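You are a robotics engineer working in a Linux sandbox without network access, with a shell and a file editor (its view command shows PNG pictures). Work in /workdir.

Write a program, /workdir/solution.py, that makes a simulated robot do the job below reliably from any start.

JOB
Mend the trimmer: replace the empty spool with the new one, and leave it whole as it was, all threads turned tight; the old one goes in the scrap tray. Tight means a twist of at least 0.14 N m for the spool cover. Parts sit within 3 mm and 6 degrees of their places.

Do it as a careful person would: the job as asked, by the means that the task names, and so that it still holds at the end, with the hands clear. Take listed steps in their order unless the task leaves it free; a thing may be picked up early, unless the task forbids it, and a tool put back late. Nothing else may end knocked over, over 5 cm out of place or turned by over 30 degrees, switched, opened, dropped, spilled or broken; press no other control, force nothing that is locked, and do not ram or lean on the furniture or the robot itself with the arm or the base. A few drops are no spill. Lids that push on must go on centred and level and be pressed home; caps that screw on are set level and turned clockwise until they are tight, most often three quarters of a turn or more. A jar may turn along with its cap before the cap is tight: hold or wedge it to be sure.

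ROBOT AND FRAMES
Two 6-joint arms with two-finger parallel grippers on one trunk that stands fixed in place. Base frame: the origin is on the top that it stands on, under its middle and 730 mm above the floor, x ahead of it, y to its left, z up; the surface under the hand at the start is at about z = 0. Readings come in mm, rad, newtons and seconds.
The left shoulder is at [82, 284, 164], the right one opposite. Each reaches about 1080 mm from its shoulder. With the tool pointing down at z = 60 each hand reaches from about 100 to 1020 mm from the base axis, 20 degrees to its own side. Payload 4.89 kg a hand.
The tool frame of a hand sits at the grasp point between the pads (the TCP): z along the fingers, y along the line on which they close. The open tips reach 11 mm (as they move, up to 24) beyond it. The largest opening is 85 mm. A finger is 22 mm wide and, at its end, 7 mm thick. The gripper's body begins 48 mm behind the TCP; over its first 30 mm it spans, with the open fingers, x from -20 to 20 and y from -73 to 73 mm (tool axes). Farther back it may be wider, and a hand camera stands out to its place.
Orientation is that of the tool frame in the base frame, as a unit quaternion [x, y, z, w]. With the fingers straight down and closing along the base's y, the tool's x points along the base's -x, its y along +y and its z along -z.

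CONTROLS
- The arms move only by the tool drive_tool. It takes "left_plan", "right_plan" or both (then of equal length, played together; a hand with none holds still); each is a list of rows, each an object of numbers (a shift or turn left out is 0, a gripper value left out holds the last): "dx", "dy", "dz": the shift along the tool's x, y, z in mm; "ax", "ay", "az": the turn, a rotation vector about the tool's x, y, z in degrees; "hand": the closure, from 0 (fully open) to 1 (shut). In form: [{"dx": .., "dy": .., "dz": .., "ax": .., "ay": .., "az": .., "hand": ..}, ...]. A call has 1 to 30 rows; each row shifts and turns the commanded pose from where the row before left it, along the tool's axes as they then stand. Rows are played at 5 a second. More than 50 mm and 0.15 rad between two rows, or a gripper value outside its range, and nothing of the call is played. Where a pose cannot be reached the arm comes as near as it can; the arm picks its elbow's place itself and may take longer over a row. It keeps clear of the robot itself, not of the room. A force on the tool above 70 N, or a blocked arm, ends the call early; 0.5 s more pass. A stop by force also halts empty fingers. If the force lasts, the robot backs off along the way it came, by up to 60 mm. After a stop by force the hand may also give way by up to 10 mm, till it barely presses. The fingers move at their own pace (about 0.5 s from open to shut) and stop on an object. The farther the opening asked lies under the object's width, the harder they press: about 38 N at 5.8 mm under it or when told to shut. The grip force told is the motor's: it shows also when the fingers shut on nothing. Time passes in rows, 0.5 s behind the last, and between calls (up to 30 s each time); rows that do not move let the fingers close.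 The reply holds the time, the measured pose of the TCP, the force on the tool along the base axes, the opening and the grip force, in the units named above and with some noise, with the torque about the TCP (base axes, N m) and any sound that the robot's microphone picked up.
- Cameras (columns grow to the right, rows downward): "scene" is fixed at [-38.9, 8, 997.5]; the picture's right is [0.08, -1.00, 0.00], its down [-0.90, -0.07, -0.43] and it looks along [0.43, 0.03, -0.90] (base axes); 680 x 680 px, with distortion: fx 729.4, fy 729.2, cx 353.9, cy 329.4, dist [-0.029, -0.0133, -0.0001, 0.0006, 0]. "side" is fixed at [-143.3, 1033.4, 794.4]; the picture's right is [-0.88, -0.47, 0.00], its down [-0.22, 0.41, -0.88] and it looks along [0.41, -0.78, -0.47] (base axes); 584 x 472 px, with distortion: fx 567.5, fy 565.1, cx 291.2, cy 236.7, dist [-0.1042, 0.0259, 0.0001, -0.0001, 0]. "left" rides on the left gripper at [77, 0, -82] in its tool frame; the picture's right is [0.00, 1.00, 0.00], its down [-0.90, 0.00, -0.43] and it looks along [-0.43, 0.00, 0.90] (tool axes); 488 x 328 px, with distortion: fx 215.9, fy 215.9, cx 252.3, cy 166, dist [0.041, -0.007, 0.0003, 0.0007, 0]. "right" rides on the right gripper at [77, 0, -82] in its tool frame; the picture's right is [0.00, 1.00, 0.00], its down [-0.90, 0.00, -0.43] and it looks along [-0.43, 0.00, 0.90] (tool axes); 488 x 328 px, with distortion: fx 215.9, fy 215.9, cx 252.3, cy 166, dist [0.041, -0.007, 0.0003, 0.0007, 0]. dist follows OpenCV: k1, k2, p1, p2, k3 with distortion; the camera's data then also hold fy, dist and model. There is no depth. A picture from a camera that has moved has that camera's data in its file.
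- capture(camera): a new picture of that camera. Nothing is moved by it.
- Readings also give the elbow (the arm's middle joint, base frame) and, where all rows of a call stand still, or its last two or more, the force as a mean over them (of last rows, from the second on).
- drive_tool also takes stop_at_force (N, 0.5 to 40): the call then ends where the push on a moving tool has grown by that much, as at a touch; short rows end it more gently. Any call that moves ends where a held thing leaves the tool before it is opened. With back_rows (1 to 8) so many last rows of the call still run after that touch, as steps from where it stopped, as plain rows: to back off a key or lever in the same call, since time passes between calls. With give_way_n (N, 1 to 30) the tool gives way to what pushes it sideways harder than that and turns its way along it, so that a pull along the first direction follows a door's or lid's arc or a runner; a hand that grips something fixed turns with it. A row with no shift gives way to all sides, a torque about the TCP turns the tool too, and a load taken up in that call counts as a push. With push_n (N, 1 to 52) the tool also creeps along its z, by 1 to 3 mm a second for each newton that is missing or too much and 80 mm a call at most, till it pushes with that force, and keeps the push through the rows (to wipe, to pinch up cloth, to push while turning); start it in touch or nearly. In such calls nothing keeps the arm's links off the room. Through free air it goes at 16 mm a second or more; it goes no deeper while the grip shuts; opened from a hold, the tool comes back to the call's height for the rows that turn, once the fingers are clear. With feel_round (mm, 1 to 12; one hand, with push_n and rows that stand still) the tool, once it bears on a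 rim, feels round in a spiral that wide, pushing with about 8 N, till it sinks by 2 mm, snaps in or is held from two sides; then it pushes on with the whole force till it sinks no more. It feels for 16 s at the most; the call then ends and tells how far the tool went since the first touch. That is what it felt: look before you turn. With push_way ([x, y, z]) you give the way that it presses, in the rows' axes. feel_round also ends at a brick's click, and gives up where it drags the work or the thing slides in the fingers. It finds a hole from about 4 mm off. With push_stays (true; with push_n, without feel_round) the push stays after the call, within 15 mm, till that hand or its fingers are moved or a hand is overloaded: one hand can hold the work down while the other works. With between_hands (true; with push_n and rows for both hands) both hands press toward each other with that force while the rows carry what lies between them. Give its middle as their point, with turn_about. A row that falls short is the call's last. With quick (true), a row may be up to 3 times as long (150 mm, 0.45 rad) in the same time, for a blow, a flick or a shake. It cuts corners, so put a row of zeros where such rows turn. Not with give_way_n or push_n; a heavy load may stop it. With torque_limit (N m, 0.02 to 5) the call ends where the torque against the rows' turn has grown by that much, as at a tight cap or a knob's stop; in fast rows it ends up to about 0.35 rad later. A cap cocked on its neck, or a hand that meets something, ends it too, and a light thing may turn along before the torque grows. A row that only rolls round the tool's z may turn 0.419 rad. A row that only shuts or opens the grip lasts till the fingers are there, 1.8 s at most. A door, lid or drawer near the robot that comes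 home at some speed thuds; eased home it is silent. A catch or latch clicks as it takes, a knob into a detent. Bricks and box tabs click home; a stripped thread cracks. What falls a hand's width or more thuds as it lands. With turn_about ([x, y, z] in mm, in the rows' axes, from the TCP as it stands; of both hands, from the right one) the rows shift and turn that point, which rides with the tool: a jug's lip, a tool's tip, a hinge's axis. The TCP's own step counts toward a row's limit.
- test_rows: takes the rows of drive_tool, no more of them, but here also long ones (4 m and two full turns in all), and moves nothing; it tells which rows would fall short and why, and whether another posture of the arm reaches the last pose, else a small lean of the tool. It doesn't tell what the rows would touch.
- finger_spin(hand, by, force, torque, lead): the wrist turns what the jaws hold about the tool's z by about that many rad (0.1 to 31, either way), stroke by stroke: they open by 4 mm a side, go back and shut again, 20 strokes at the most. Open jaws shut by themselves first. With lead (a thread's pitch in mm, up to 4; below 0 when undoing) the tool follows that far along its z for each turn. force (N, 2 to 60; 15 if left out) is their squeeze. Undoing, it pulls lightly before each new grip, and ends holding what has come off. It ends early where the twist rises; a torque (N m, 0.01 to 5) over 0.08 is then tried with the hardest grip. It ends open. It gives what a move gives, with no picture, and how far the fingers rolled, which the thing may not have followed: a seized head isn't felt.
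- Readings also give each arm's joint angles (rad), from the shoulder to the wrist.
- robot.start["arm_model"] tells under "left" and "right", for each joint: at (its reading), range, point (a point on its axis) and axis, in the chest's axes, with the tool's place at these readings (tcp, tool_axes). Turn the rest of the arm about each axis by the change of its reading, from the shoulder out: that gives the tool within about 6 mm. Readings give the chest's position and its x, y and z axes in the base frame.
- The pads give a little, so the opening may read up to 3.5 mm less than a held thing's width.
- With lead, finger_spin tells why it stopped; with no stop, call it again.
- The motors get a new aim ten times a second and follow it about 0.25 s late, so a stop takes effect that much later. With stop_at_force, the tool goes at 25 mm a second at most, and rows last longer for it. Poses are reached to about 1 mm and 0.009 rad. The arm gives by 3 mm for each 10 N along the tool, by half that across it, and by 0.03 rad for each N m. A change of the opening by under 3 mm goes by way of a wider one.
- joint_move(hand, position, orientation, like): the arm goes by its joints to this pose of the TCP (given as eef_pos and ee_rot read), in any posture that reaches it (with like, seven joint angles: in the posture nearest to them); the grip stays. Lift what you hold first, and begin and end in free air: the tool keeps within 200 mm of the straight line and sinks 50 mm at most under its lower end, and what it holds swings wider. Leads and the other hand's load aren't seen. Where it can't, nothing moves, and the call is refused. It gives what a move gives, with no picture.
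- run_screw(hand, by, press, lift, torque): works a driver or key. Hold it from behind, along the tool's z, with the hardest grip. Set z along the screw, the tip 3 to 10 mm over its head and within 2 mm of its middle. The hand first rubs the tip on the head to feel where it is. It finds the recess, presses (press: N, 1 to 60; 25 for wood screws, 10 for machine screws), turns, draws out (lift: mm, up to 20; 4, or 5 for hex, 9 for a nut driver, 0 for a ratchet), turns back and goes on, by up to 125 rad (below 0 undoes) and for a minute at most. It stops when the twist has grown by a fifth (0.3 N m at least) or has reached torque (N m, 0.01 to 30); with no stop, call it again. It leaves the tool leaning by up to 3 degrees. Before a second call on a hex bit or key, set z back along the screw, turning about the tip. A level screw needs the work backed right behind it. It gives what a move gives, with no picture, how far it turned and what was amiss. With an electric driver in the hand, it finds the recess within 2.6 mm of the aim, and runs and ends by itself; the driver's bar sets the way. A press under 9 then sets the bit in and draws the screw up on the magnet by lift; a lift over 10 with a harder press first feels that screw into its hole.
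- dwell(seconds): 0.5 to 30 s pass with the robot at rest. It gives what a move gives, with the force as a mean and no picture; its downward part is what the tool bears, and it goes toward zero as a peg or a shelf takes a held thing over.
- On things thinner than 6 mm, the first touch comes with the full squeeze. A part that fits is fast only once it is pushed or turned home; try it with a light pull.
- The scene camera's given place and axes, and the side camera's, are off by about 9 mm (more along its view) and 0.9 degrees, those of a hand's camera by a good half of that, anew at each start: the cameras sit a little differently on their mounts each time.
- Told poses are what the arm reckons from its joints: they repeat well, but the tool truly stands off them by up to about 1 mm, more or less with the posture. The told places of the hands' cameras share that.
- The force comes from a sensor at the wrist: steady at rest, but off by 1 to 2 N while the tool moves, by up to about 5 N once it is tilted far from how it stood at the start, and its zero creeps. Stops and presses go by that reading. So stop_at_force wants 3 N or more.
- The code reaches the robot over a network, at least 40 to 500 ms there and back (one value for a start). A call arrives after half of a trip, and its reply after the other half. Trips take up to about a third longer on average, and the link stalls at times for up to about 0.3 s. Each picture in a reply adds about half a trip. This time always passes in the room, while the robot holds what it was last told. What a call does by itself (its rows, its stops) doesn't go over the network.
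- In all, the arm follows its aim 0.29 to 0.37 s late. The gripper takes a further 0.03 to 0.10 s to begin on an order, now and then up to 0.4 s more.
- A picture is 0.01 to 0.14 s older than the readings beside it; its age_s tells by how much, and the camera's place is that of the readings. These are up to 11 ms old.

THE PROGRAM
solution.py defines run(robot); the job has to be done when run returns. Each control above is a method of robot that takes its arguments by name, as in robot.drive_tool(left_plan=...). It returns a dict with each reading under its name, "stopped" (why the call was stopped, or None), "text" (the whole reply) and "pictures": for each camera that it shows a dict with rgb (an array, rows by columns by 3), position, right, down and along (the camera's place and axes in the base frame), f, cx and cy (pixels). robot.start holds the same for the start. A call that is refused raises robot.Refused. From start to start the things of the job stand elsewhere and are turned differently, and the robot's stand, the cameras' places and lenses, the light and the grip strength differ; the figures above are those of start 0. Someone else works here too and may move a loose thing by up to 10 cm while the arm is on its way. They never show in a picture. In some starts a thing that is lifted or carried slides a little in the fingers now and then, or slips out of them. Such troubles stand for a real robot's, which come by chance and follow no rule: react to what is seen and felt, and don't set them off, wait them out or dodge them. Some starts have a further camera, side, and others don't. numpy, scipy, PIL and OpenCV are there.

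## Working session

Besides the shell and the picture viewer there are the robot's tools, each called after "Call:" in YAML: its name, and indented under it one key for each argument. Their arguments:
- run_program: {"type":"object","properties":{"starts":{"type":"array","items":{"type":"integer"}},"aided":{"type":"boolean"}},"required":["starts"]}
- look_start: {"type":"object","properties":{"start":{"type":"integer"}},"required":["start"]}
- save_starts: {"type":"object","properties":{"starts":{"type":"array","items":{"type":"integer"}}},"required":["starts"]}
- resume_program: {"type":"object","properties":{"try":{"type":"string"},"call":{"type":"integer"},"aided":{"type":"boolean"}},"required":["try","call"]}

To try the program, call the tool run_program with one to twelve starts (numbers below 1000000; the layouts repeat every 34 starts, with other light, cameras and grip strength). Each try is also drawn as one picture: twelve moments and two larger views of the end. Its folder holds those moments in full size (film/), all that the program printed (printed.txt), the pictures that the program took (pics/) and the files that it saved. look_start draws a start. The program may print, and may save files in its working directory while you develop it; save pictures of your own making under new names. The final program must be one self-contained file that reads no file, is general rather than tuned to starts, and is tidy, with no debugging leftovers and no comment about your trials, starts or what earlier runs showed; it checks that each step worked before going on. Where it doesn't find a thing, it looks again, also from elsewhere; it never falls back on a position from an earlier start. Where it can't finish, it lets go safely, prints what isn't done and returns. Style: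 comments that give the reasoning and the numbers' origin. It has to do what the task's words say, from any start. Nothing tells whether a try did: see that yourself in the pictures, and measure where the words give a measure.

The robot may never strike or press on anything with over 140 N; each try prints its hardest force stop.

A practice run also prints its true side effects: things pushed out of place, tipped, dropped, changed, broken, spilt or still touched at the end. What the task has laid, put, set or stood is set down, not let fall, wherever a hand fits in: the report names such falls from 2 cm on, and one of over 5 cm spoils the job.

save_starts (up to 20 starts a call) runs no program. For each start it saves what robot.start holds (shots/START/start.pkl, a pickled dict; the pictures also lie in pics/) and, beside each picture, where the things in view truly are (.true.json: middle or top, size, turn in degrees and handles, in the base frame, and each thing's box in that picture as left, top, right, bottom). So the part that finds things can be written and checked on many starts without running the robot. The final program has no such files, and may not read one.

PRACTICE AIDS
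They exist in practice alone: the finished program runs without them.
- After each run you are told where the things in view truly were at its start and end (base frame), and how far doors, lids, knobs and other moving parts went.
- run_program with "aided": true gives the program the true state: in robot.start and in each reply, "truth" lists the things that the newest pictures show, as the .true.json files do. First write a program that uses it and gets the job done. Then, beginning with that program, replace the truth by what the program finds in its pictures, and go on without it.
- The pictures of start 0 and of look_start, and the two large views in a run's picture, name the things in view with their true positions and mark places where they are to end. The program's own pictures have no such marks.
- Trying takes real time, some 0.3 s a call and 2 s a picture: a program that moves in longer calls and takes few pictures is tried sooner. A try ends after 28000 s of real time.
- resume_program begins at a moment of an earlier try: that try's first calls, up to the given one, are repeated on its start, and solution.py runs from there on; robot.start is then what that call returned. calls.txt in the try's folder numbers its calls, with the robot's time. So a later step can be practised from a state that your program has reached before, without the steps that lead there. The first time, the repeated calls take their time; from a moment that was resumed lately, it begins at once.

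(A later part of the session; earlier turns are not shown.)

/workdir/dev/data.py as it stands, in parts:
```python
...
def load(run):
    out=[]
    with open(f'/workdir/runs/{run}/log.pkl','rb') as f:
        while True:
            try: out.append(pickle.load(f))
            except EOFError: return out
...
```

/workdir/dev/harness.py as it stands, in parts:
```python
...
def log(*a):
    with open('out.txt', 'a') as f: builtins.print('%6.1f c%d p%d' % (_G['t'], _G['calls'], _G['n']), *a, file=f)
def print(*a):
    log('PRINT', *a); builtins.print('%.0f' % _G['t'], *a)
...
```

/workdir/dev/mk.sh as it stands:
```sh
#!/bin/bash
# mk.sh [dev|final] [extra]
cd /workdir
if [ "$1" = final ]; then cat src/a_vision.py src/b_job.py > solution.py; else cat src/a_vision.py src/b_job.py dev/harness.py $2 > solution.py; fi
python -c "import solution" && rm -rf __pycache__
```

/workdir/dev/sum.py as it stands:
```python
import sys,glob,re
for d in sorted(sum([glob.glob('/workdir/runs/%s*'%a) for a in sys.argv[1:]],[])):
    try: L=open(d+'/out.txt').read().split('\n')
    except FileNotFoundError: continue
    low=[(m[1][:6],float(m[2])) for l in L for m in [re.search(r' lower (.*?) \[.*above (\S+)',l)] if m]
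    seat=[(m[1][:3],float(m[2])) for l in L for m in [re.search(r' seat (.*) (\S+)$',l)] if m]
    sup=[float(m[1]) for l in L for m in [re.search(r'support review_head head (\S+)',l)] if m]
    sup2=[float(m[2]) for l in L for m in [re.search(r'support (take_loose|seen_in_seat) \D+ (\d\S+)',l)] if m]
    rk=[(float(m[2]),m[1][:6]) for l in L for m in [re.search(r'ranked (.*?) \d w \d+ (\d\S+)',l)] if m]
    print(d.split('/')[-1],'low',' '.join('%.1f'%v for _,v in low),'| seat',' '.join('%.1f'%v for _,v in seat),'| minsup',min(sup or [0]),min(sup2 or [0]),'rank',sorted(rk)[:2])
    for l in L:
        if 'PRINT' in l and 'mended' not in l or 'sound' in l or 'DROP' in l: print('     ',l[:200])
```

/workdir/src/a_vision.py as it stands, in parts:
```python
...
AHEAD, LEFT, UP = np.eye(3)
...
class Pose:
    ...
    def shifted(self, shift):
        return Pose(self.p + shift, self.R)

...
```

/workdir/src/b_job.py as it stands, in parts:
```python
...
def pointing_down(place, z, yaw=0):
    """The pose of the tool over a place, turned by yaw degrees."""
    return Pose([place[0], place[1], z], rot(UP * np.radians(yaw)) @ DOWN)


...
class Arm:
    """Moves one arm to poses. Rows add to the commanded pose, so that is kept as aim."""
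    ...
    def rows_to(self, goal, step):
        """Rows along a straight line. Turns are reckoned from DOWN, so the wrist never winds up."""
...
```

Call:
run_program:
  starts: [28,29,30,31,32,33,6,15]
  aided: true

```text
start 28: the program ran to its end; ended at 654 s after 344 calls; force stops 0; side effects: none; picture: runs/020_start28/film.png
truly, at the start (base frame, mm): new spool middle [258.0, 4.0, 35.0], turned -102.0 degrees; bump button middle [360.0, 180.0, 129.0], turned -90.0 degrees; spool cover middle [360.0, 180.0, 107.0], turned -90.0 degrees; scrap tray top [425.0, -95.0, 16.0], turned 90.0 degrees; scrap tray middle [425.0, -95.0, 27.0], turned -90.0 degrees; grease tin middle [670.0, -240.0, 31.0], turned -90.0 degrees; hand cleaner tin middle [660.0, -360.0, 50.0], turned -90.0 degrees; leaflet middle [618.0, 176.0, 133.0], turned -90.0 degrees; blue t-shirt middle [333.0, -403.0, 48.0], its own corners (two of the hem, then the upper outer ends) [[427.0, -394.0, 8.0], [323.0, -422.0, 6.0], [414.0, -274.0, 16.0], [402.0, -462.0, 5.0]], the middle of its top edge [223.0, -370.0, 9.0], 12% lying open; washing basket middle [325.0, -380.0, 43.0], turned -90.0 degrees; trimmer head middle [395.0, 180.0, 72.0], turned -90.0 degrees
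truly, at the end (base frame, mm): new spool middle [362.0, 180.0, 93.0], turned -106.0 degrees; bump button middle [361.0, 180.0, 129.0], turned -92.0 degrees; spool cover middle [362.0, 180.0, 107.0], turned -93.0 degrees; empty spool middle [426.0, -96.0, 39.0], turned -95.0 degrees; scrap tray top [425.0, -95.0, 16.0], turned 90.0 degrees; trimmer head middle [397.0, 179.0, 72.0], turned -92.0 degrees; cream work board middle [365.0, 180.0, 6.0], turned -90.0 degrees; leaflet middle [618.0, 176.0, 133.0], turned -90.0 degrees; blue t-shirt middle [333.0, -403.0, 48.0], its own corners (two of the hem, then the upper outer ends) [[427.0, -394.0, 8.0], [323.0, -422.0, 6.0], [414.0, -274.0, 16.0], [402.0, -462.0, 5.0]], the middle of its top edge [223.0, -370.0, 9.0], 12% lying open; washing basket middle [325.0, -380.0, 43.0], turned -90.0 degrees; scrap tray middle [425.0, -95.0, 27.0], turned -90.0 degrees; hand cleaner tin middle [660.0, -360.0, 50.0], turned -90.0 degrees
511 put the cover on: the cover does not go home, and is set down for a new grip
654 The trimmer is mended.

start 29: the program ran to its end; ended at 603 s after 292 calls; force stops 0; side effects: none; picture: runs/020_start29/film.png
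truly, at the start (base frame, mm): new spool middle [283.0, -149.0, 35.0], turned 76.0 degrees; bump button middle [360.0, 80.0, 129.0], turned -90.0 degrees; spool cover middle [360.0, 80.0, 107.0], turned -90.0 degrees; scrap tray top [425.0, -195.0, 16.0], turned 90.0 degrees; leaflet middle [619.0, 96.0, 133.0], turned -90.0 degrees; trimmer head middle [395.0, 80.0, 72.0], turned -90.0 degrees; cream work board middle [365.0, 80.0, 6.0], turned -90.0 degrees; scrap tray middle [425.0, -195.0, 27.0], turned -90.0 degrees; grease tin middle [670.0, -340.0, 31.0], turned -90.0 degrees
truly, at the end (base frame, mm): new spool middle [360.0, 80.0, 93.0], turned 75.0 degrees; bump button middle [360.0, 79.0, 129.0], turned -90.0 degrees; spool cover middle [359.0, 80.0, 107.0], turned -106.0 degrees; empty spool middle [425.0, -195.0, 39.0], turned -90.0 degrees; scrap tray top [425.0, -195.0, 16.0], turned 90.0 degrees; trimmer head middle [394.0, 80.0, 72.0], turned -90.0 degrees; cream work board middle [365.0, 80.0, 6.0], turned -90.0 degrees; leaflet middle [619.0, 96.0, 133.0], turned -90.0 degrees; blue t-shirt middle [333.0, -503.0, 48.0], its own corners (two of the hem, then the upper outer ends) [[427.0, -494.0, 8.0], [323.0, -522.0, 6.0], [414.0, -374.0, 16.0], [402.0, -562.0, 5.0]], the middle of its top edge [223.0, -470.0, 9.0], 12% lying open; washing basket middle [325.0, -480.0, 43.0], turned -90.0 degrees; scrap tray middle [425.0, -195.0, 27.0], turned -90.0 degrees; hand cleaner tin middle [660.0, -460.0, 50.0], turned -90.0 degrees
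603 The trimmer is mended.

start 30: the program ran to its end; ended at 571 s after 299 calls; force stops 0; side effects: none; picture: runs/020_start30/film.png
truly, at the start (base frame, mm): new spool middle [351.0, 6.0, 35.0], turned -101.0 degrees; bump button middle [360.0, 130.0, 129.0], turned -90.0 degrees; spool cover middle [360.0, 130.0, 107.0], turned -90.0 degrees; scrap tray top [425.0, -145.0, 16.0], turned 90.0 degrees; scrap tray middle [425.0, -145.0, 27.0], turned -90.0 degrees; grease tin middle [670.0, -290.0, 31.0], turned -90.0 degrees; leaflet middle [629.0, 192.0, 133.0], turned -91.0 degrees; hand cleaner tin middle [660.0, -410.0, 50.0], turned -90.0 degrees; trimmer head middle [395.0, 130.0, 72.0], turned -90.0 degrees
truly, at the end (base frame, mm): new spool middle [360.0, 130.0, 93.0], turned -146.0 degrees; bump button middle [361.0, 130.0, 129.0], turned -89.0 degrees; spool cover middle [360.0, 130.0, 107.0], turned -91.0 degrees; empty spool middle [426.0, -146.0, 39.0], turned -90.0 degrees; scrap tray top [425.0, -145.0, 16.0], turned 90.0 degrees; trimmer head middle [395.0, 130.0, 72.0], turned -90.0 degrees; cream work board middle [365.0, 130.0, 6.0], turned -90.0 degrees; leaflet middle [629.0, 192.0, 133.0], turned -91.0 degrees; blue t-shirt middle [333.0, -453.0, 48.0], its own corners (two of the hem, then the upper outer ends) [[427.0, -444.0, 8.0], [323.0, -472.0, 6.0], [414.0, -324.0, 16.0], [402.0, -512.0, 5.0]], the middle of its top edge [223.0, -420.0, 9.0], 12% lying open; washing basket middle [325.0, -430.0, 43.0], turned -90.0 degrees; scrap tray middle [425.0, -145.0, 27.0], turned -90.0 degrees; hand cleaner tin middle [660.0, -410.0, 50.0], turned -90.0 degrees
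571 The trimmer is mended.

start 31: the program ran to its end; ended at 620 s after 287 calls; force stops 0; side effects: none; picture: runs/020_start31/film.png
truly, at the start (base frame, mm): new spool middle [276.0, -89.0, 35.0], turned 6.0 degrees; bump button middle [360.0, 80.0, 129.0], turned -90.0 degrees; spool cover middle [360.0, 80.0, 107.0], turned -90.0 degrees; scrap tray top [425.0, -195.0, 16.0], turned 90.0 degrees; leaflet middle [629.0, 146.0, 133.0], turned -89.0 degrees; scrap tray middle [425.0, -195.0, 27.0], turned -90.0 degrees; trimmer head middle [395.0, 80.0, 72.0], turned -90.0 degrees; grease tin middle [670.0, -340.0, 31.0], turned -90.0 degrees; cream work board middle [365.0, 80.0, 6.0], turned -90.0 degrees; hand cleaner tin middle [660.0, -460.0, 50.0], turned -90.0 degrees
truly, at the end (base frame, mm): new spool middle [359.0, 81.0, 93.0], turned 5.0 degrees; bump button middle [359.0, 81.0, 129.0], turned -98.0 degrees; spool cover middle [359.0, 81.0, 107.0], turned -98.0 degrees; empty spool middle [425.0, -195.0, 39.0], turned -90.0 degrees; scrap tray top [425.0, -195.0, 16.0], turned 90.0 degrees; trimmer head middle [394.0, 80.0, 72.0], turned -91.0 degrees; cream work board middle [365.0, 80.0, 6.0], turned -90.0 degrees; leaflet middle [629.0, 146.0, 133.0], turned -89.0 degrees; blue t-shirt middle [333.0, -503.0, 48.0], its own corners (two of the hem, then the upper outer ends) [[427.0, -494.0, 8.0], [323.0, -522.0, 6.0], [414.0, -374.0, 16.0], [402.0, -562.0, 5.0]], the middle of its top edge [223.0, -470.0, 9.0], 12% lying open; washing basket middle [325.0, -480.0, 43.0], turned -90.0 degrees; scrap tray middle [425.0, -195.0, 27.0], turned -90.0 degrees; hand cleaner tin middle [660.0, -460.0, 50.0],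 turned -90.0 degrees
620 The trimmer is mended.

start 32: the program ran to its end; ended at 544 s after 285 calls; force stops 0; side effects: none; picture: runs/020_start32/film.png
truly, at the start (base frame, mm): new spool middle [264.0, 32.0, 35.0], turned -170.0 degrees; bump button middle [360.0, 180.0, 129.0], turned -90.0 degrees; spool cover middle [360.0, 180.0, 107.0], turned -90.0 degrees; scrap tray top [425.0, -95.0, 16.0], turned 90.0 degrees; scrap tray middle [425.0, -95.0, 27.0], turned -90.0 degrees; leaflet middle [627.0, 202.0, 133.0], turned -91.0 degrees; grease tin middle [670.0, -240.0, 31.0], turned -90.0 degrees; hand cleaner tin middle [660.0, -360.0, 50.0], turned -90.0 degrees; trimmer head middle [395.0, 180.0, 72.0], turned -90.0 degrees
truly, at the end (base frame, mm): new spool middle [360.0, 180.0, 93.0], turned -175.0 degrees; coil spring middle [359.0, 181.0, 127.0], turned -107.0 degrees; bump button middle [260.0, 422.0, 31.0], turned -90.0 degrees; spool cover middle [420.0, 50.0, 28.0], turned 90.0 degrees; empty spool middle [426.0, -96.0, 39.0], turned -90.0 degrees; scrap tray top [425.0, -95.0, 16.0], turned 90.0 degrees; blue t-shirt middle [333.0, -403.0, 48.0], its own corners (two of the hem, then the upper outer ends) [[427.0, -394.0, 8.0], [323.0, -422.0, 6.0], [414.0, -274.0, 16.0], [402.0, -462.0, 5.0]], the middle of its top edge [223.0, -370.0, 9.0], 12% lying open; trimmer head middle [395.0, 180.0, 72.0], turned -90.0 degrees; washing basket middle [325.0, -380.0, 43.0], turned -90.0 degrees; cream work board middle [365.0, 180.0, 6.0], turned -90.0 degrees; hand cleaner tin middle [660.0, -360.0, 50.0], turned -90.0 degrees
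340 put the spring on: the move was stopped: stopped in row 13 (left hand): the held thing left the tool; the commanded pose is now the measured one
405 put the button on: the button is no longer where it was seen
435 put the button on: the hand does not get to the button
453 put the button on: the arm does not reach the pose
470 put the button on: the arm does not reach the pose
487 put the button on: the arm does not reach the pose
503 put the button on: the arm does not reach the pose
520 put the button on: the arm does not reach the pose
537 put the button on: the arm does not reach the pose
544 Not done: put the button on; put the cover on; tighten the cover

start 33: the program ran to its end; ended at 548 s after 315 calls; force stops 0; side effects: none; picture: runs/020_start33/film.png
truly, at the start (base frame, mm): new spool middle [229.0, 85.0, 35.0], turned 32.0 degrees; bump button middle [360.0, 130.0, 129.0], turned -90.0 degrees; spool cover middle [360.0, 130.0, 107.0], turned -90.0 degrees; scrap tray top [425.0, -145.0, 16.0], turned 90.0 degrees; leaflet middle [625.0, 187.0, 133.0], turned -89.0 degrees; scrap tray middle [425.0, -145.0, 27.0], turned -90.0 degrees; trimmer head middle [395.0, 130.0, 72.0], turned -90.0 degrees
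truly, at the end (base frame, mm): new spool middle [360.0, 130.0, 93.0], turned -13.0 degrees; bump button middle [360.0, 130.0, 129.0], turned -90.0 degrees; spool cover middle [359.0, 130.0, 107.0], turned -91.0 degrees; empty spool middle [426.0, -145.0, 39.0], turned -90.0 degrees; scrap tray top [425.0, -145.0, 16.0], turned 90.0 degrees; trimmer head middle [394.0, 130.0, 72.0], turned -90.0 degrees; cream work board middle [365.0, 130.0, 6.0], turned -90.0 degrees; leaflet middle [625.0, 187.0, 133.0], turned -89.0 degrees; blue t-shirt middle [333.0, -453.0, 48.0], its own corners (two of the hem, then the upper outer ends) [[427.0, -444.0, 8.0], [323.0, -472.0, 6.0], [414.0, -324.0, 16.0], [402.0, -512.0, 5.0]], the middle of its top edge [223.0, -420.0, 9.0], 12% lying open; washing basket middle [325.0, -430.0, 43.0], turned -90.0 degrees; scrap tray middle [425.0, -145.0, 27.0], turned -90.0 degrees; hand cleaner tin middle [660.0, -410.0, 50.0], turned -90.0 degrees
311 put the spring on: the spring does not stay put
548 The trimmer is mended.

start 6: the program ran to its end; ended at 494 s after 257 calls; force stops 0; side effects: none; picture: runs/020_start6/film.png
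truly, at the start (base frame, mm): new spool middle [210.0, 58.0, 32.0], turned -162.0 degrees; bump button middle [360.0, 130.0, 129.0], turned -90.0 degrees; spool cover middle [360.0, 130.0, 107.0], turned -90.0 degrees; scrap tray top [251.0, -88.0, 16.0], turned 88.0 degrees; leaflet middle [623.0, 43.0, 133.0], turned -91.0 degrees; grease tin middle [670.0, -290.0, 31.0], turned -90.0 degrees; trimmer head middle [395.0, 130.0, 72.0], turned -90.0 degrees
truly, at the end (base frame, mm): new spool middle [210.0, 58.0, 32.0], turned -162.0 degrees; coil spring middle [517.0, -81.0, 15.0], turned 53.0 degrees; bump button middle [416.0, -19.0, 31.0], turned -90.0 degrees; spool cover middle [336.0, 311.0, 28.0], turned 84.0 degrees; empty spool middle [359.0, 131.0, 93.0], turned -90.0 degrees; scrap tray top [251.0, -88.0, 16.0], turned 88.0 degrees; leaflet middle [654.0, 50.0, 133.0], turned -90.0 degrees; trimmer head middle [394.0, 131.0, 72.0], turned -90.0 degrees; blue t-shirt middle [333.0, -453.0, 48.0], its own corners (two of the hem, then the upper outer ends) [[427.0, -444.0, 8.0], [323.0, -472.0, 6.0], [414.0, -324.0, 16.0], [402.0, -512.0, 5.0]], the middle of its top edge [223.0, -420.0, 9.0], 12% lying open; scrap tray middle [251.0, -88.0, 27.0], turned -92.0 degrees; grease tin middle [670.0, -290.0, 31.0], turned -90.0 degrees; cream work board middle [365.0, 130.0, 6.0], turned -90.0 degrees; washing basket middle [325.0, -430.0, 43.0], turned -90.0 degrees; hand cleaner tin middle [660.0, -410.0, 50.0], turned -90.0 degrees
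196 take the spring off: the move was stopped: stopped in row 9 (left hand): the held thing left the tool; the commanded pose is now the measured one
247 take the spring off: the spring does not stay put
321 take the spring off: the spring does not stay put
360 take the spring off: the hand does not get to the spring
395 take the spring off: the hand does not get to the spring
424 take the spring off: the hand does not get to the spring
454 take the spring off: the hand does not get to the spring
486 take the spring off: the hand does not get to the spring
494 Not done: take the spring off; put the empty spool in the tray; put the new spool on; put the spring on; put the button on; put the cover on; tighten the cover

start 15: the program ran to its end; ended at 591 s after 317 calls; force stops 0; side effects: none; picture: runs/020_start15/film.png
truly, at the start (base frame, mm): new spool middle [235.0, 15.0, 35.0], turned -161.0 degrees; bump button middle [360.0, 80.0, 129.0], turned -90.0 degrees; spool cover middle [360.0, 80.0, 107.0], turned -90.0 degrees; scrap tray top [425.0, -195.0, 16.0], turned 90.0 degrees; leaflet middle [619.0, 92.0, 133.0], turned -91.0 degrees; trimmer head middle [395.0, 80.0, 72.0], turned -90.0 degrees; cream work board middle [365.0, 80.0, 6.0], turned -90.0 degrees; scrap tray middle [425.0, -195.0, 27.0], turned -90.0 degrees; grease tin middle [670.0, -340.0, 31.0], turned -90.0 degrees
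truly, at the end (base frame, mm): new spool middle [360.0, 81.0, 93.0], turned -144.0 degrees; bump button middle [360.0, 80.0, 129.0], turned -90.0 degrees; spool cover middle [360.0, 80.0, 107.0], turned -101.0 degrees; empty spool middle [426.0, -195.0, 39.0], turned -87.0 degrees; scrap tray top [425.0, -195.0, 16.0], turned 90.0 degrees; trimmer head middle [395.0, 80.0, 72.0], turned -90.0 degrees; cream work board middle [365.0, 80.0, 6.0], turned -90.0 degrees; leaflet middle [619.0, 92.0, 133.0], turned -91.0 degrees; blue t-shirt middle [333.0, -503.0, 48.0], its own corners (two of the hem, then the upper outer ends) [[427.0, -494.0, 8.0], [323.0, -522.0, 6.0], [414.0, -374.0, 16.0], [402.0, -562.0, 5.0]], the middle of its top edge [223.0, -470.0, 9.0], 12% lying open; washing basket middle [325.0, -480.0, 43.0], turned -90.0 degrees; scrap tray middle [425.0, -195.0, 27.0], turned -90.0 degrees; hand cleaner tin middle [660.0, -460.0, 50.0], turned -90.0 degrees
316 put the new spool on: the new spool does not go home, and is set down for a new grip
591 The trimmer is mended.
```

```bash
cd /workdir; python dev/sum.py 020 | grep -v PRINT; sed -n '/closed spring/,$p' runs/020_start6/out.txt | cut -c1-150 | head -64
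```

```text
020_start15 low -0.8 -0.6 -0.0 11.1 6.8 7.0 8.9 -0.5 0.1 0.1 -1.1 | seat -0.4 1.1 0.9 4.5 0.0 | minsup 0.56 0.55 rank [(0.5, 'empty '), (0.53, 'spring')]
020_start28 low 0.2 0.0 -0.4 2.5 35.6 -0.6 -0.6 7.0 2.0 2.6 3.0 -0.9 | seat 0.0 4.1 2.3 4.6 0.1 | minsup 0.5 0.43 rank [(0.45, 'scrap '), (0.46, 'spring')]
020_start29 low -0.1 -0.0 -0.2 1.2 -0.3 -0.1 -0.1 -0.8 | seat -0.4 2.2 1.2 4.5 0.8 | minsup 0.54 0.6 rank [(0.56, 'spring'), (0.61, 'spring')]
020_start30 low 0.4 -0.6 -0.4 3.2 -0.8 -0.7 0.0 2.3 | seat -0.7 2.9 1.9 4.2 -0.7 | minsup 0.52 0.43 rank [(0.44, 'spring'), (0.44, 'spring')]
020_start31 low 0.4 0.0 -0.1 1.2 -0.9 -0.3 -0.7 19.7 | seat -0.0 2.2 2.2 4.5 0.1 | minsup 0.47 0.52 rank [(0.43, 'spring'), (0.44, 'spring')]
020_start32 low 0.4 -0.1 -0.2 1.5 0.0 -0.1 | seat -0.1 1.4 | minsup 0.61 0.51 rank [(0.0, 'button'), (0.52, 'spring')]
020_start33 low 1.0 0.1 -0.1 1.6 -0.4 -0.7 0.1 -0.9 | seat 1.7 2.0 2.6 5.0 0.5 | minsup 0.47 0.39 rank [(0.29, 'spring'), (0.31, 'spring')]
020_start6 low 0.7 -0.4 | seat  | minsup 0.7 0 rank [(0.05, 'spring'), (0.13, 'spring')]
       196.5 c80 p11   sound ['heard: thud']
 187.7 c76 p11  closed spring 20.1 [-0.29 -0.   28.1 ] F [-0.4 -0.6 -0.3] yaw 0
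 196.5 c80 p11   stop drive_tool row 9 the held thing left the tool; the  [414.8, -129.5, 128.5] [0.0, -0.4, -0.3] [0.07, -0.02, 0.01] 0.0
 196.5 c80 p11   sound ['heard: thud']
 196.5 c80 p11 PRINT take the spring off: the move was stopped: stopped in row 9 (left hand): the held thing left the tool; the commanded pose is now 
 205.6 c87 p13  ranked spring 2 w 150 0.05 err [-209.33 -123.25    2.89] tilt 70/129 at [516.0, -82.0, 15.0] other [0.03] 0.7s
 210.5 c91 p15  ranked spring 2 w 350 0.30 err [-108.94  170.01    7.99] tilt 0/129 at [516.0, -82.0, 15.0] other [0.12] 0.9s
 218.8 c95 p17  ranked spring 2 w 150 0.22 err [-139.61  234.68   18.82] tilt 0/129 at [516.0, -82.0, 15.0] other [0.17] 0.7s
 223.7 c99 p19  ranked spring 2 w 350 0.36 err [-200.84  263.88    8.  ] tilt 0/129 at [516.0, -82.0, 15.0] other [0.21] 0.9s
 230.8 c103 p21  ranked spring 2 w 150 0.13 err [-225.57  367.45   19.33] tilt 0/129 at [516.0, -82.0, 15.0] other [0.03] 0.7s
 235.6 c107 p23  ranked spring 2 w 350 0.44 err [-104.68  260.38   -3.99] tilt 0/129 at [516.0, -82.0, 15.0] other [0.24] 0.8s
 242.0 c111 p25  ranked spring 2 w 150 0.26 err [-140.28  175.87    8.02] tilt 0/129 at [516.0, -82.0, 15.0] other [0.16] 0.7s
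 246.9 c115 p27  ranked spring 2 w 350 0.34 err [-107.79  261.91   -0.99] tilt 11/129 at [516.0, -82.0, 15.0] other [0.29] 1.0s
 246.9 c115 p27 PRINT take the spring off: the spring does not stay put
 258.6 c122 p29  ranked spring 2 w 150 0.14 err [-220.23  -81.22   -4.  ] tilt 0/129 at [516.0, -82.0, 15.0] other [0.05] 0.7s
 263.5 c126 p31  ranked spring 2 w 350 0.29 err [-109.33  168.06    7.99] tilt 0/129 at [516.0, -82.0, 15.0] other [0.08] 0.9s
 269.5 c130 p33  ranked spring 2 w 1000 0.28 err [-110.35  157.88    8.  ] tilt 0/129 at [516.0, -82.0, 15.0] other [0.17] 1.2s
 275.6 c134 p35  ranked spring 2 w 1000 0.24 (no truth) [695.79 240.87   9.93] tilt 0 other [0.22] 1.0s
 283.4 c138 p37  ranked spring 2 w 1000 0.32 err [139.87 -14.1   -4.03] tilt 0/129 at [516.0, -82.0, 15.0] other [0.26] 1.0s
 292.0 c140 p37   stop drive_tool row 3 the held thing left the tool; the  [657.4, -25.6, 217.8] [-2.6, 0.2, 5.4] [-0.13, -0.11, -0.04] 54.7
 297.9 c144 p39  ranked spring 2 w 1000 0.33 err [-199.25  262.21    9.01] tilt 0/133 at [517.0, -81.0, 14.0] other [0.29] 1.2s
 304.9 c148 p41  ranked spring 2 w 150 0.21 err [-102.55  260.78   -2.99] tilt 0/133 at [517.0, -81.0, 14.0] other [0.09] 0.7s
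 309.7 c152 p43  ranked spring 2 w 350 0.48 err [-111.19  259.94    9.01] tilt 0/133 at [517.0, -81.0, 14.0] other [0.25] 0.9s
 315.9 c156 p45  ranked spring 2 w 150 0.26 err [-137.91  176.61    9.04] tilt 0/133 at [517.0, -81.0, 14.0] other [0.13] 0.8s
 320.9 c160 p47  ranked spring 2 w 350 0.32 err [-204.37  160.54    8.99] tilt 0/133 at [517.0, -81.0, 14.0] other [0.27] 1.0s
 320.9 c160 p47 PRINT take the spring off: the spring does not stay put
 332.6 c167 p49  ranked spring 2 w 150 0.51 err [-3.8   1.31 -0.42] tilt 13/133 at [517.0, -81.0, 14.0] other [0.17] 0.7s
 337.5 c171 p51  ranked spring 2 w 150 0.47 err [ 1.36  0.12 -3.03] tilt 0/133 at [517.0, -81.0, 14.0] other [0.26] 0.8s
 342.7 c174 p52  ranked spring 3 w 35 0.53 err [-2.01  0.79  2.28] tilt 46/133 at [517.0, -81.0, 14.0] other [0.14] 0.6s
 360.0 c183 p52   stop drive_tool row 8 the arm was blocked (forearm on so [489.7, -85.9, 69.8] [-1.6, 0.5, 0.4] [-0.03, -0.21, -0.05] 41.7
 360.0 c183 p52 PRINT take the spring off: the hand does not get to the spring
 370.6 c190 p54  ranked spring 2 w 150 0.45 err [ 0.27 -0.08 -2.98] tilt 0/133 at [517.0, -81.0, 14.0] other [0.24] 0.7s
 377.3 c194 p55  ranked spring 3 w 35 0.55 err [-1.76  0.57  2.27] tilt 46/133 at [517.0, -81.0, 14.0] other [0.04] 0.5s
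 395.0 c203 p55   stop drive_tool row 9 the arm was blocked (forearm on so [493.7, -86.8, 66.3] [-1.3, 0.5, 0.8] [-0.04, -0.15, -0.06] 41.7
 395.0 c203 p55 PRINT take the spring off: the hand does not get to the spring
 405.2 c210 p57  ranked spring 2 w 150 0.42 err [ 3.09 -0.31 -4.01] tilt 0/133 at [517.0, -81.0, 15.0] other [0.05] 0.7s
 410.2 c213 p58  ranked spring 3 w 35 0.54 err [-1.72  0.59  1.25] tilt 47/133 at [517.0, -81.0, 15.0] other [0.06] 0.5s
 423.7 c219 p58   stop drive_tool row 7 the arm was blocked (forearm on so [487.0, -83.8, 71.8] [-1.5, 0.6, 0.1] [-0.06, -0.22, -0.06] 41.7
 423.7 c219 p58 PRINT take the spring off: the hand does not get to the spring
 433.9 c226 p60  ranked spring 2 w 150 0.47 err [ 2.14  1.46 -3.98] tilt 0/133 at [517.0, -81.0, 15.0] other [0.04] 0.7s
 440.6 c230 p61  ranked spring 3 w 35 0.55 err [-1.22  0.53  0.8 ] tilt 47/133 at [517.0, -81.0, 15.0] other [0.04] 0.5s
 454.2 c236 p61   stop drive_tool row 6 the arm was blocked (forearm on so [487.9, -83.1, 72.1] [-1.6, 0.1, 0.2] [0.0, -0.21, -0.03] 41.7
 454.2 c236 p61 PRINT take the spring off: the hand does not get to the spring
 464.0 c243 p63  ranked spring 2 w 150 0.40 err [ 1.53 -0.12 -1.31] tilt 13/134 at [517.0, -81.0, 15.0] other [0.05] 0.7s
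 471.1 c247 p64  ranked spring 3 w 35 0.41 err [-4.25  1.42 -0.19] tilt 31/134 at [517.0, -81.0, 15.0] other [0.03] 0.5s
 486.4 c253 p64   stop drive_tool row 8 F by as much as was asked; the com [496.3, -79.2, 44.9] [-1.9, 0.5, 1.1] [-0.04, -0.22, -0.03] 41.7
 486.4 c253 p64 PRINT take the spring off: the hand does not get to the spring
 494.4 c257 p64 PRINT Not done: take the spring off; put the empty spool in the tray; put the new spool on; put the spring on; put the button on; put 
 494.4 c257 p64 cpu 29
```

```bash
cd /workdir; sed -n '/ranked spring/,$p' runs/020_start32/out.txt | cut -c1-150 | head -40; echo; sed -n '/ranked spring/,$p' runs/020_start33/out.txt | cut -c1-150 | head -16
```

```text
 317.7 c148 p25  ranked spring 2 w 150 0.54 err [ 0.48 -0.03  0.02] tilt 0/0 at [280.0, -85.0, 23.0] other [0.19] 0.7s
 323.0 c151 p26  ranked spring 3 w 35 0.59 err [0.23 0.41 0.08] tilt 0/0 at [280.0, -85.0, 23.0] other [0.04] 0.5s
 333.6 c158 p27   support take_loose spring 0.51 err [0.15 0.69 0.08] tilt 0/0 at [280.0, -85.0, 23.0]
 336.8 c159 p27  closed spring 20.0 [ 0.02  0.   26.42] F [-0.2  0.7 -0.4] yaw 0
 340.1 c160 p27   stop drive_tool row 13 the held thing left the tool; the [279.9, -84.8, 199.1] [0.1, 0.4, -0.2] [-0.08, 0.01, 0.01] 0.0
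 340.1 c160 p27 PRINT put the spring on: the move was stopped: stopped in row 13 (left hand): the held thing left the tool; the commanded pose is now 
 349.0 c167 p29  ranked spring 2 w 150 0.52 err [ 0.07 -0.41  0.01] tilt 0/0 at [280.0, -85.0, 23.0] other [0.17] 0.6s
 353.9 c170 p30  ranked spring 3 w 35 0.60 err [-0.02  0.49  0.07] tilt 0/0 at [280.0, -85.0, 23.0] other [0.04] 0.5s
 367.2 c179 p31   support take_loose spring 0.56 err [-1.1   0.45  0.07] tilt 0/0 at [280.0, -85.0, 23.0]
 369.3 c180 p31  closed spring 19.2 [-0.27  0.   27.43] F [ 0.   0.4 -0.1] yaw -0
 378.1 c183 p32   support review_head head 0.66 err [-0.44  0.43  0.  ]
 387.4 c188 p32   stop drive_tool row 11 F by as much as was asked; the co [359.2, 180.6, 143.4] [0.3, -0.2, 0.7] [0.01, -0.01, 0.01] 19.2
 387.4 c188 p32  lower spring [359.61 180.75 116.  ] above -0.1 off [-0.03 -0.31] ()
 387.4 c188 p32  home spring True -0.1
 392.1 c192 p33   support seen_in_seat spring 0.55 err [-0.8   0.23  1.39] tilt 0/0 at [359.0, 181.0, 127.0]
 392.1 c192 p33  seat spring 1.4
 393.8 c194 p34   support review_head head 0.68 err [-0.54  0.66  0.  ]
 399.8 c198 p36  ranked button 2 w 150 0.64 err [ 0.54  0.75 -0.08] tilt 0/0 at [319.0, 455.0, 31.0] other [0.] 0.5s
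 404.9 c201 p37  ranked button 3 w 35 0.00 err [ 25.09  39.94 -12.01] tilt 0/0 at [260.0, 422.0, 31.0] other [0.] 0.4s
 404.9 c201 p37 PRINT put the button on: the button is no longer where it was seen
 415.9 c208 p39  ranked button 2 w 150 0.67 err [ 0.05  0.43 -0.16] tilt 0/0 at [260.0, 422.0, 31.0] other [0.] 0.4s
 420.5 c212 p41  ranked button 2 w 150 0.65 err [ 0.2   0.29 -0.11] tilt 0/0 at [260.0, 422.0, 31.0] other [0.] 0.5s
 425.5 c215 p42  ranked button 3 w 35 0.65 err [ 0.15  0.46 -0.06] tilt 0/0 at [260.0, 422.0, 31.0] other [0.] 0.5s
 434.9 c221 p42 PRINT put the button on: the hand does not get to the button
 445.2 c228 p44  ranked button 2 w 150 0.65 err [ 0.29  0.42 -0.07] tilt 0/0 at [260.0, 422.0, 31.0] other [0.] 0.5s
 452.6 c231 p44 PRINT put the button on: the arm does not reach the pose
 462.5 c238 p46  ranked button 2 w 150 0.66 err [ 0.27  0.32 -0.09] tilt 0/0 at [260.0, 422.0, 31.0] other [0.] 0.5s
 469.5 c241 p46 PRINT put the button on: the arm does not reach the pose
 479.7 c248 p48  ranked button 2 w 150 0.65 err [ 0.16  0.34 -0.08] tilt 0/0 at [260.0, 422.0, 31.0] other [0.] 0.4s
 486.6 c251 p48 PRINT put the button on: the arm does not reach the pose
 496.5 c258 p50  ranked button 2 w 150 0.66 err [ 0.27  0.22 -0.11] tilt 0/0 at [260.0, 422.0, 31.0] other [0.] 0.4s
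 503.4 c261 p50 PRINT put the button on: the arm does not reach the pose
 513.3 c268 p52  ranked button 2 w 150 0.66 err [ 0.16  0.28 -0.11] tilt 0/0 at [260.0, 422.0, 31.0] other [0.] 0.5s
 520.2 c271 p52 PRINT put the button on: the arm does not reach the pose
 530.1 c278 p54  ranked button 2 w 150 0.67 err [ 0.19  0.31 -0.1 ] tilt 0/0 at [260.0, 422.0, 31.0] other [0.] 0.4s
 537.0 c281 p54 PRINT put the button on: the arm does not reach the pose
 543.8 c285 p54 PRINT Not done: put the button on; put the cover on; tighten the cover
 543.8 c285 p54 cpu 16

 291.2 c146 p25  ranked spring 2 w 150 0.29 err [-34.26  82.4   -0.05] tilt 0/0 at [435.0, 5.0, 23.0] other [0.27] 0.8s
 296.1 c150 p27  ranked spring 2 w 350 0.31 err [  0.95   1.62 -12.  ] tilt 0/0 at [435.0, 5.0, 23.0] other [0.28] 0.9s
 302.2 c154 p29  ranked spring 2 w 150 0.31 err [-32.87  75.83  12.44] tilt 0/0 at [435.0, 5.0, 23.0] other [0.3] 0.7s
 306.9 c158 p31  ranked spring 2 w 150 0.35 err [-0.03 -0.07 -0.01] tilt 0/0 at [435.0, 5.0, 23.0] other [0.24] 0.7s
 310.9 c162 p33  ranked spring 2 w 150 0.31 err [-28.45  85.05 -11.99] tilt 0/0 at [435.0, 5.0, 23.0] other [0.29] 0.8s
 310.9 c162 p33 PRINT put the spring on: the spring does not stay put
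 319.7 c169 p35  ranked spring 2 w 150 0.32 err [-31.57  81.61  -0.01] tilt 0/0 at [435.0, 5.0, 23.0] other [0.32] 0.7s
 324.6 c173 p37  ranked spring 2 w 150 0.37 err [-0.58 -0.79  0.02] tilt 0/0 at [435.0, 5.0, 23.0] other [0.17] 0.7s
 328.7 c177 p39  ranked spring 2 w 150 0.32 err [-0.37 -0.16  0.  ] tilt 0/0 at [435.0, 5.0, 23.0] other [0.32] 0.7s
 333.6 c180 p40  ranked spring 3 w 35 0.33 err [-1.11  0.24  0.06] tilt 0/0 at [435.0, 5.0, 23.0] other [0.05] 0.4s
 346.5 c190 p41   support take_loose spring 0.39 err [-0.97 -0.16  0.06] tilt 0/0 at [435.0, 5.0, 23.0]
 348.3 c191 p41  closed spring 20.0 [ 0.41 -0.   27.04] F [-0.4 -0.5  0.8] yaw 0
 354.4 c194 p42   support review_head head 0.52 err [ 0.08 -0.04 -0.  ]
 362.8 c199 p42   stop drive_tool row 11 F by as much as was asked; the co [359.7, 130.2, 142.4] [-0.7, -0.4, 1.3] [0.03, -0.11, 0.03] 20.0
 362.8 c199 p42  lower spring [359.89 130.06 116.  ] above -0.7 off [-0.76  0.2 ] ()
 362.8 c199 p42  home spring True -0.7
```

```bash
cd /workdir; sed -n '178,186p' runs/020_start6/calls.txt; ls runs/020_start6/film; cat > dev/x1.py <<'EOF'

def run(robot):
    builtins.print(robot.start['text'])
    robot.capture(camera='scene'); robot.capture(camera='left')
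    try: robot.capture(camera='side')
    except Exception as e: builtins.print(e)
    builtins.print(robot.start.get('arm_model'))
EOF
dev/mk.sh dev dev/x1.py
```

```text
178 352.4 s drive_tool
179 353.6 s drive_tool
180 354.8 s drive_tool
181 356.0 s drive_tool
182 357.2 s drive_tool
183 360.0 s drive_tool
184 361.2 s drive_tool
185 363.2 s drive_tool
186 366.2 s drive_tool
00_0s.png
01_26s.png
02_46s.png
03_119s.png
04_141s.png
05_168s.png
06_202s.png
07_242s.png
08_291s.png
09_361s.png
10_425s.png
11_494s.png
```

Call:
resume_program:
  try: "020_start6"
  call: 183
  aided: true

```text
start 6: the program ran to its end; ended at 361 s after 3 calls; force stops 0; side effects: none; picture: runs/021_start6/film.png
truly, at the start (base frame, mm): new spool middle [210.0, 58.0, 32.0], turned -162.0 degrees; bump button middle [360.0, 130.0, 129.0], turned -90.0 degrees; spool cover middle [360.0, 130.0, 107.0], turned -90.0 degrees; scrap tray top [251.0, -88.0, 16.0], turned 88.0 degrees; leaflet middle [623.0, 43.0, 133.0], turned -91.0 degrees; grease tin middle [670.0, -290.0, 31.0], turned -90.0 degrees; trimmer head middle [395.0, 130.0, 72.0], turned -90.0 degrees
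truly, at the end (base frame, mm): new spool middle [210.0, 58.0, 32.0], turned -162.0 degrees; coil spring middle [517.0, -81.0, 14.0], turned 53.0 degrees; bump button middle [415.0, -20.0, 31.0], turned -90.0 degrees; spool cover middle [336.0, 311.0, 28.0], turned 84.0 degrees; empty spool middle [360.0, 131.0, 93.0], turned -90.0 degrees; scrap tray top [251.0, -88.0, 16.0], turned 88.0 degrees; leaflet middle [654.0, 50.0, 133.0], turned -90.0 degrees; scrap tray middle [251.0, -88.0, 27.0], turned -92.0 degrees; trimmer head middle [394.0, 130.0, 72.0], turned -90.0 degrees; cream work board middle [365.0, 130.0, 6.0], turned -90.0 degrees; grease tin middle [670.0, -290.0, 31.0], turned -90.0 degrees; hand cleaner tin middle [660.0, -410.0, 50.0], turned -90.0 degrees; washing basket middle [325.0, -430.0, 43.0], turned -90.0 degrees; blue t-shirt middle [333.0, -453.0, 48.0], its own corners (two of the hem, then the upper outer ends) [[427.0, -444.0, 8.0], [323.0, -472.0, 6.0], [414.0, -324.0, 16.0], [402.0, -512.0, 5.0]], the middle of its top edge [223.0, -420.0, 9.0], 12% lying open
time: 360.0
left_eef_pos: [489.7, -85.6, 69.3]
left_ee_rot: [0.085, 0.937, -0.037, 0.338]
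left_ft_force: [-1.6, 0.5, 0.4]
left_torque: [-0.03, -0.21, -0.05]
left_gripper_width: 41.7
left_grasp_force: 0.1
left_joint angles: [0.796, 0.569, 0.0, 1.967, 3.138, 1.939, 0.499]
left_elbow: [215.1, 251.0, 521.9]
right_eef_pos: [419.6, -380.2, 420.6]
right_ee_rot: [0.0, 1.0, 0.001, 0.0]
right_ft_force: [-0.7, -0.1, -0.1]
right_torque: [0.02, -0.12, 0.01]
right_gripper_width: 85.2
right_grasp_force: 0.0
right_joint angles: [-0.271, -0.344, 0.0, 1.66, 1.316, 1.569, -0.271]
right_elbow: [-76.0, -375.0, 564.1]
left joints allow a turn about the tool's z of: [3.491, -2.443]
the left forearm leant on something, up to 81 N
chest position: [-0.0, -0.1, 163.9]
chest axes: [[1.0, 0.0, 0.0], [0.0, 1.0, 0.0], [0.0, 0.0, 1.0]]
hardest press of base, trunk or arm so far: 80 N
stops so far: 1
stopped in row 8 (left hand): the arm was blocked (forearm on something outside); the commanded pose is now the measured one
{'left': {'at': [-0.24225, -0.08343, 0.0, 1.51791, 1.43466, 1.57062, -0.24208], 'range': [[-2.96706, 2.96706], [-1.65806, 1.95477], [0.0, 0.0], [0.03491, 2.86234], [-1.15192, 4.76475], [-2.96706, 2.96706], [-3.05433, 3.05433]], 'point': [[60.0, 420.0, 0.0], [93.1, 286.0, 0.0], [93.1, 286.0, 0.0], [27.3, 404.7, 423.6], [404.3, 497.8, 476.9], [434.8, 374.6, 476.9], [531.9, 398.5, 376.9]], 'axis': [[0.0, 0.0, -1.0], [-0.2398, 0.9708, 0.0], [0.0, 0.0, 0.0], [-0.2398, 0.9708, 0.0], [0.2398, -0.9708, 0.0], [0.9708, 0.2398, 0.0003], [-0.0003, 0.0001, 1.0]], 'slides': [False, False, False, False, False, False, False], 'tcp': [531.9, 398.5, 234.8], 'tool_axes': [[-1.0, -0.0001, -0.0003], [-0.0001, 1.0, -0.0001], [0.0003, -0.0001, -1.0]]}, 'right': {'at': [0.39008, 0.24016, 0.0, 1.25838, 1.49819, 1.56905, 0.39026], 'range': [[-2.96706, 2.96706], [-1.65806, 1.95477], [0.0, 0.0], [0.03491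, 2.86234], [-1.15192, 4.76475], [-2.96706, 2.96706], [-3.05433, 3.05433]], 'point': [[60.0, -420.0, 0.0], [7.5, -292.4, 0.0], [7.5, -292.4, 0.0], [150.9, -375.1, 412.8], [512.5, -226.4, 441.1], [464.2, -108.9, 441.1], [556.5, -70.7, 341.0]], 'axis': [[0.0, 0.0, 1.0], [-0.3803, 0.9249, 0.0], [0.0, 0.0, 0.0], [-0.3803, 0.9249, 0.0], [0.3803, -0.9249, 0.0], [-0.9249, -0.3803, 0.0006], [-0.0012, 0.0014, -1.0]], 'slides': [False, False, False, False, False, False, False], 'tcp': [556.4, -70.6, 199.0], 'tool_axes': [[-1.0, 0.0001, 0.0012], [0.0001, 1.0, 0.0014], [-0.0012, 0.0014, -1.0]]}}
```

```bash
cd /workdir; ls runs/021_start6/pics; python -c "
import cv2,numpy as np,glob
f=sorted(glob.glob('runs/021_start6/pics/*.png'))[-3:]+['runs/020_start6/film/09_361s.png']
ims=[cv2.imread(p) for p in f]
ims=[cv2.resize(i,None,fx=520/i.shape[0],fy=520/i.shape[0]) for i in ims]
ims=[(np.clip(i/np.percentile(i,99),0,1)**.7*255).astype(np.uint8) for i in ims]
cv2.imwrite('view/a.png',np.hstack(ims)); print(f)"
```

```text
213_scene.json
213_scene.png
214_left.json
214_left.png
215_side.json
215_side.png
['runs/021_start6/pics/213_scene.png', 'runs/021_start6/pics/214_left.png', 'runs/021_start6/pics/215_side.png', 'runs/020_start6/film/09_361s.png']
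```

View /workdir/view/a.png

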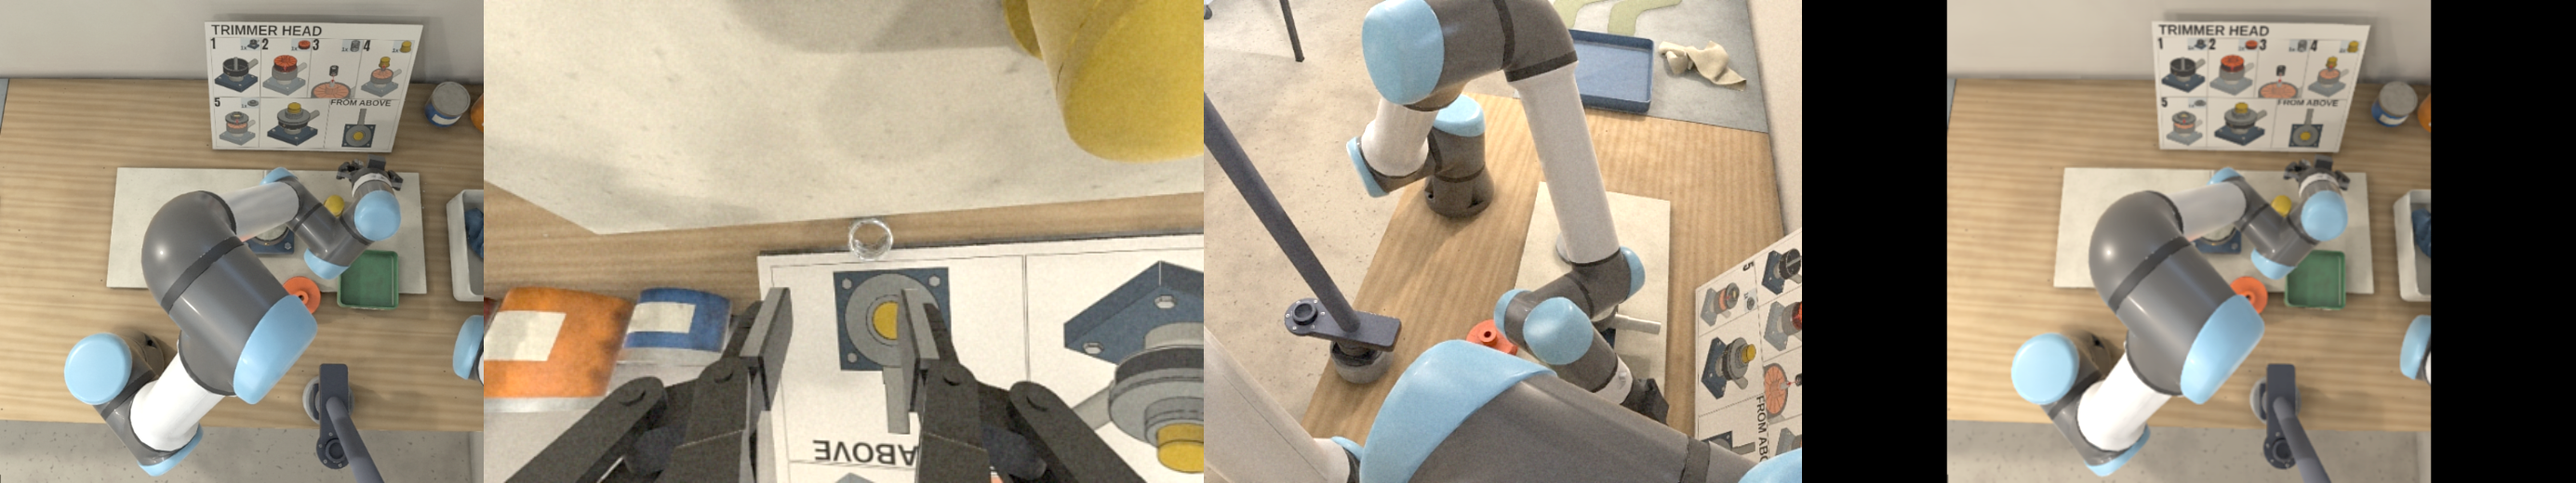

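```bash
cd /workdir
python - <<'EOF'
import pickle
s=pickle.load(open('/workdir/shots/6/start.pkl','rb'))
print(s.keys()); print(s['arm_model']['left']); print(s['left_joint angles'], s['left_eef_pos'], s['left_elbow'], s['chest position'])
for k in (0,3,11,21):
    s=pickle.load(open('/workdir/shots/%d/start.pkl'%k,'rb')); print(s['arm_model']['left']['point'][0], s['arm_model']['left']['tcp'], s['chest position'], s['left_eef_pos'])
EOF
```

```text
dict_keys(['stopped', 'text', 'time', 'left_eef_pos', 'left_ee_rot', 'left_ft_force', 'left_torque', 'left_gripper_width', 'left_grasp_force', 'left_joint angles', 'left_elbow', 'right_eef_pos', 'right_ee_rot', 'right_ft_force', 'right_torque', 'right_gripper_width', 'right_grasp_force', 'right_joint angles', 'right_elbow', 'chest position', 'chest axes', 'pictures', 'arm_model'])
{'at': [-0.24225, -0.08343, 0.0, 1.51791, 1.43466, 1.57062, -0.24208], 'range': [[-2.96706, 2.96706], [-1.65806, 1.95477], [0.0, 0.0], [0.03491, 2.86234], [-1.15192, 4.76475], [-2.96706, 2.96706], [-3.05433, 3.05433]], 'point': [[60.0, 420.0, 0.0], [93.1, 286.0, 0.0], [93.1, 286.0, 0.0], [27.3, 404.7, 423.6], [404.3, 497.8, 476.9], [434.8, 374.6, 476.9], [531.9, 398.5, 376.9]], 'axis': [[0.0, 0.0, -1.0], [-0.2398, 0.9708, 0.0], [0.0, 0.0, 0.0], [-0.2398, 0.9708, 0.0], [0.2398, -0.9708, 0.0], [0.9708, 0.2398, 0.0003], [-0.0003, 0.0001, 1.0]], 'slides': [False, False, False, False, False, False, False], 'tcp': [531.9, 398.5, 234.8], 'tool_axes': [[-1.0, -0.0001, -0.0003], [-0.0001, 1.0, -0.0001], [0.0003, -0.0001, -1.0]]}
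[-0.243, -0.084, 0.0, 1.518, 1.435, 1.571, -0.243] [531.8, 398.6, 398.9] [27.0, 405.1, 588.1] [-0.0, -0.1, 163.9]
[60.0, 420.0, 0.0] [549.4, 362.1, 205.4] [-0.1, -0.1, 164.0] [549.4, 362.1, 369.5]
[60.0, 420.0, 0.0] [568.5, 430.1, 228.0] [0.1, 0.1, 163.8] [568.7, 430.0, 392.1]
[60.0, 420.0, 0.0] [510.0, 234.3, 253.8] [-0.1, 0.1, 164.1] [509.9, 234.2, 417.8]
[60.0, 420.0, 0.0] [538.2, 158.7, 156.8] [0.1, -0.0, 164.1] [538.3, 158.7, 320.8]
```

```bash
cd /workdir; cat > dev/x1.py <<'EOF'

def run(robot):
    a = Arm(robot, 'left')
    def test(goal):
        rows = a.rows_to(goal.shifted(UP * (190 - goal.p[2])), 100); keep = a.aim
        a.aim = goal.shifted(UP * (190 - goal.p[2])); rows += a.rows_to(goal, 100); a.aim = keep
        return robot.test_rows(left_plan=rows)
    for g in (pointing_down((360, 300), 45), pointing_down((260, 422), 45), pointing_down((260, 422), 45, 90), pointing_down((110, 0), 45)):
        r = test(g); log({k: v for k, v in r.items() if not k.startswith(('left_', 'right_', 'chest'))})
    t0 = robot.dwell(seconds=0.5)['time']
    for yaw in (0, 90, -90):
        log('yaw', yaw)
        for x in range(540, 99, -40):
            log(x, ' '.join('.' if 'short' not in test(pointing_down((x, y), 40, yaw))['text'].replace('no row falls short', '') else '#' for y in range(600, -401, -50)))
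    log(robot.dwell(seconds=0.5)['time'] - t0)
EOF
dev/mk.sh dev dev/x1.py
```

```text
(no output)
```

Call:
resume_program:
  try: "020_start32"
  call: 19

```text
start 32: the program ran to its end; ended at 217 s after 762 calls; force stops 0; side effects: none; picture: runs/022_start32/film.png
truly, at the start (base frame, mm): new spool middle [264.0, 32.0, 35.0], turned -170.0 degrees; bump button middle [360.0, 180.0, 129.0], turned -90.0 degrees; spool cover middle [360.0, 180.0, 107.0], turned -90.0 degrees; scrap tray top [425.0, -95.0, 16.0], turned 90.0 degrees; scrap tray middle [425.0, -95.0, 27.0], turned -90.0 degrees; leaflet middle [627.0, 202.0, 133.0], turned -91.0 degrees; grease tin middle [670.0, -240.0, 31.0], turned -90.0 degrees; hand cleaner tin middle [660.0, -360.0, 50.0], turned -90.0 degrees; trimmer head middle [395.0, 180.0, 72.0], turned -90.0 degrees
truly, at the end (base frame, mm): new spool middle [264.0, 32.0, 35.0], turned -170.0 degrees; bump button middle [360.0, 180.0, 129.0], turned -90.0 degrees; spool cover middle [360.0, 180.0, 107.0], turned -90.0 degrees; scrap tray top [425.0, -95.0, 16.0], turned 90.0 degrees; trimmer head middle [395.0, 180.0, 72.0], turned -90.0 degrees; cream work board middle [365.0, 180.0, 6.0], turned -90.0 degrees; leaflet middle [627.0, 202.0, 133.0], turned -91.0 degrees; scrap tray middle [425.0, -95.0, 27.0], turned -90.0 degrees; blue t-shirt middle [333.0, -403.0, 48.0], its own corners (two of the hem, then the upper outer ends) [[427.0, -394.0, 8.0], [323.0, -422.0, 6.0], [414.0, -274.0, 16.0], [402.0, -462.0, 5.0]], the middle of its top edge [223.0, -370.0, 9.0], 12% lying open; washing basket middle [325.0, -380.0, 43.0], turned -90.0 degrees; hand cleaner tin middle [660.0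, -360.0, 50.0], turned -90.0 degrees
```

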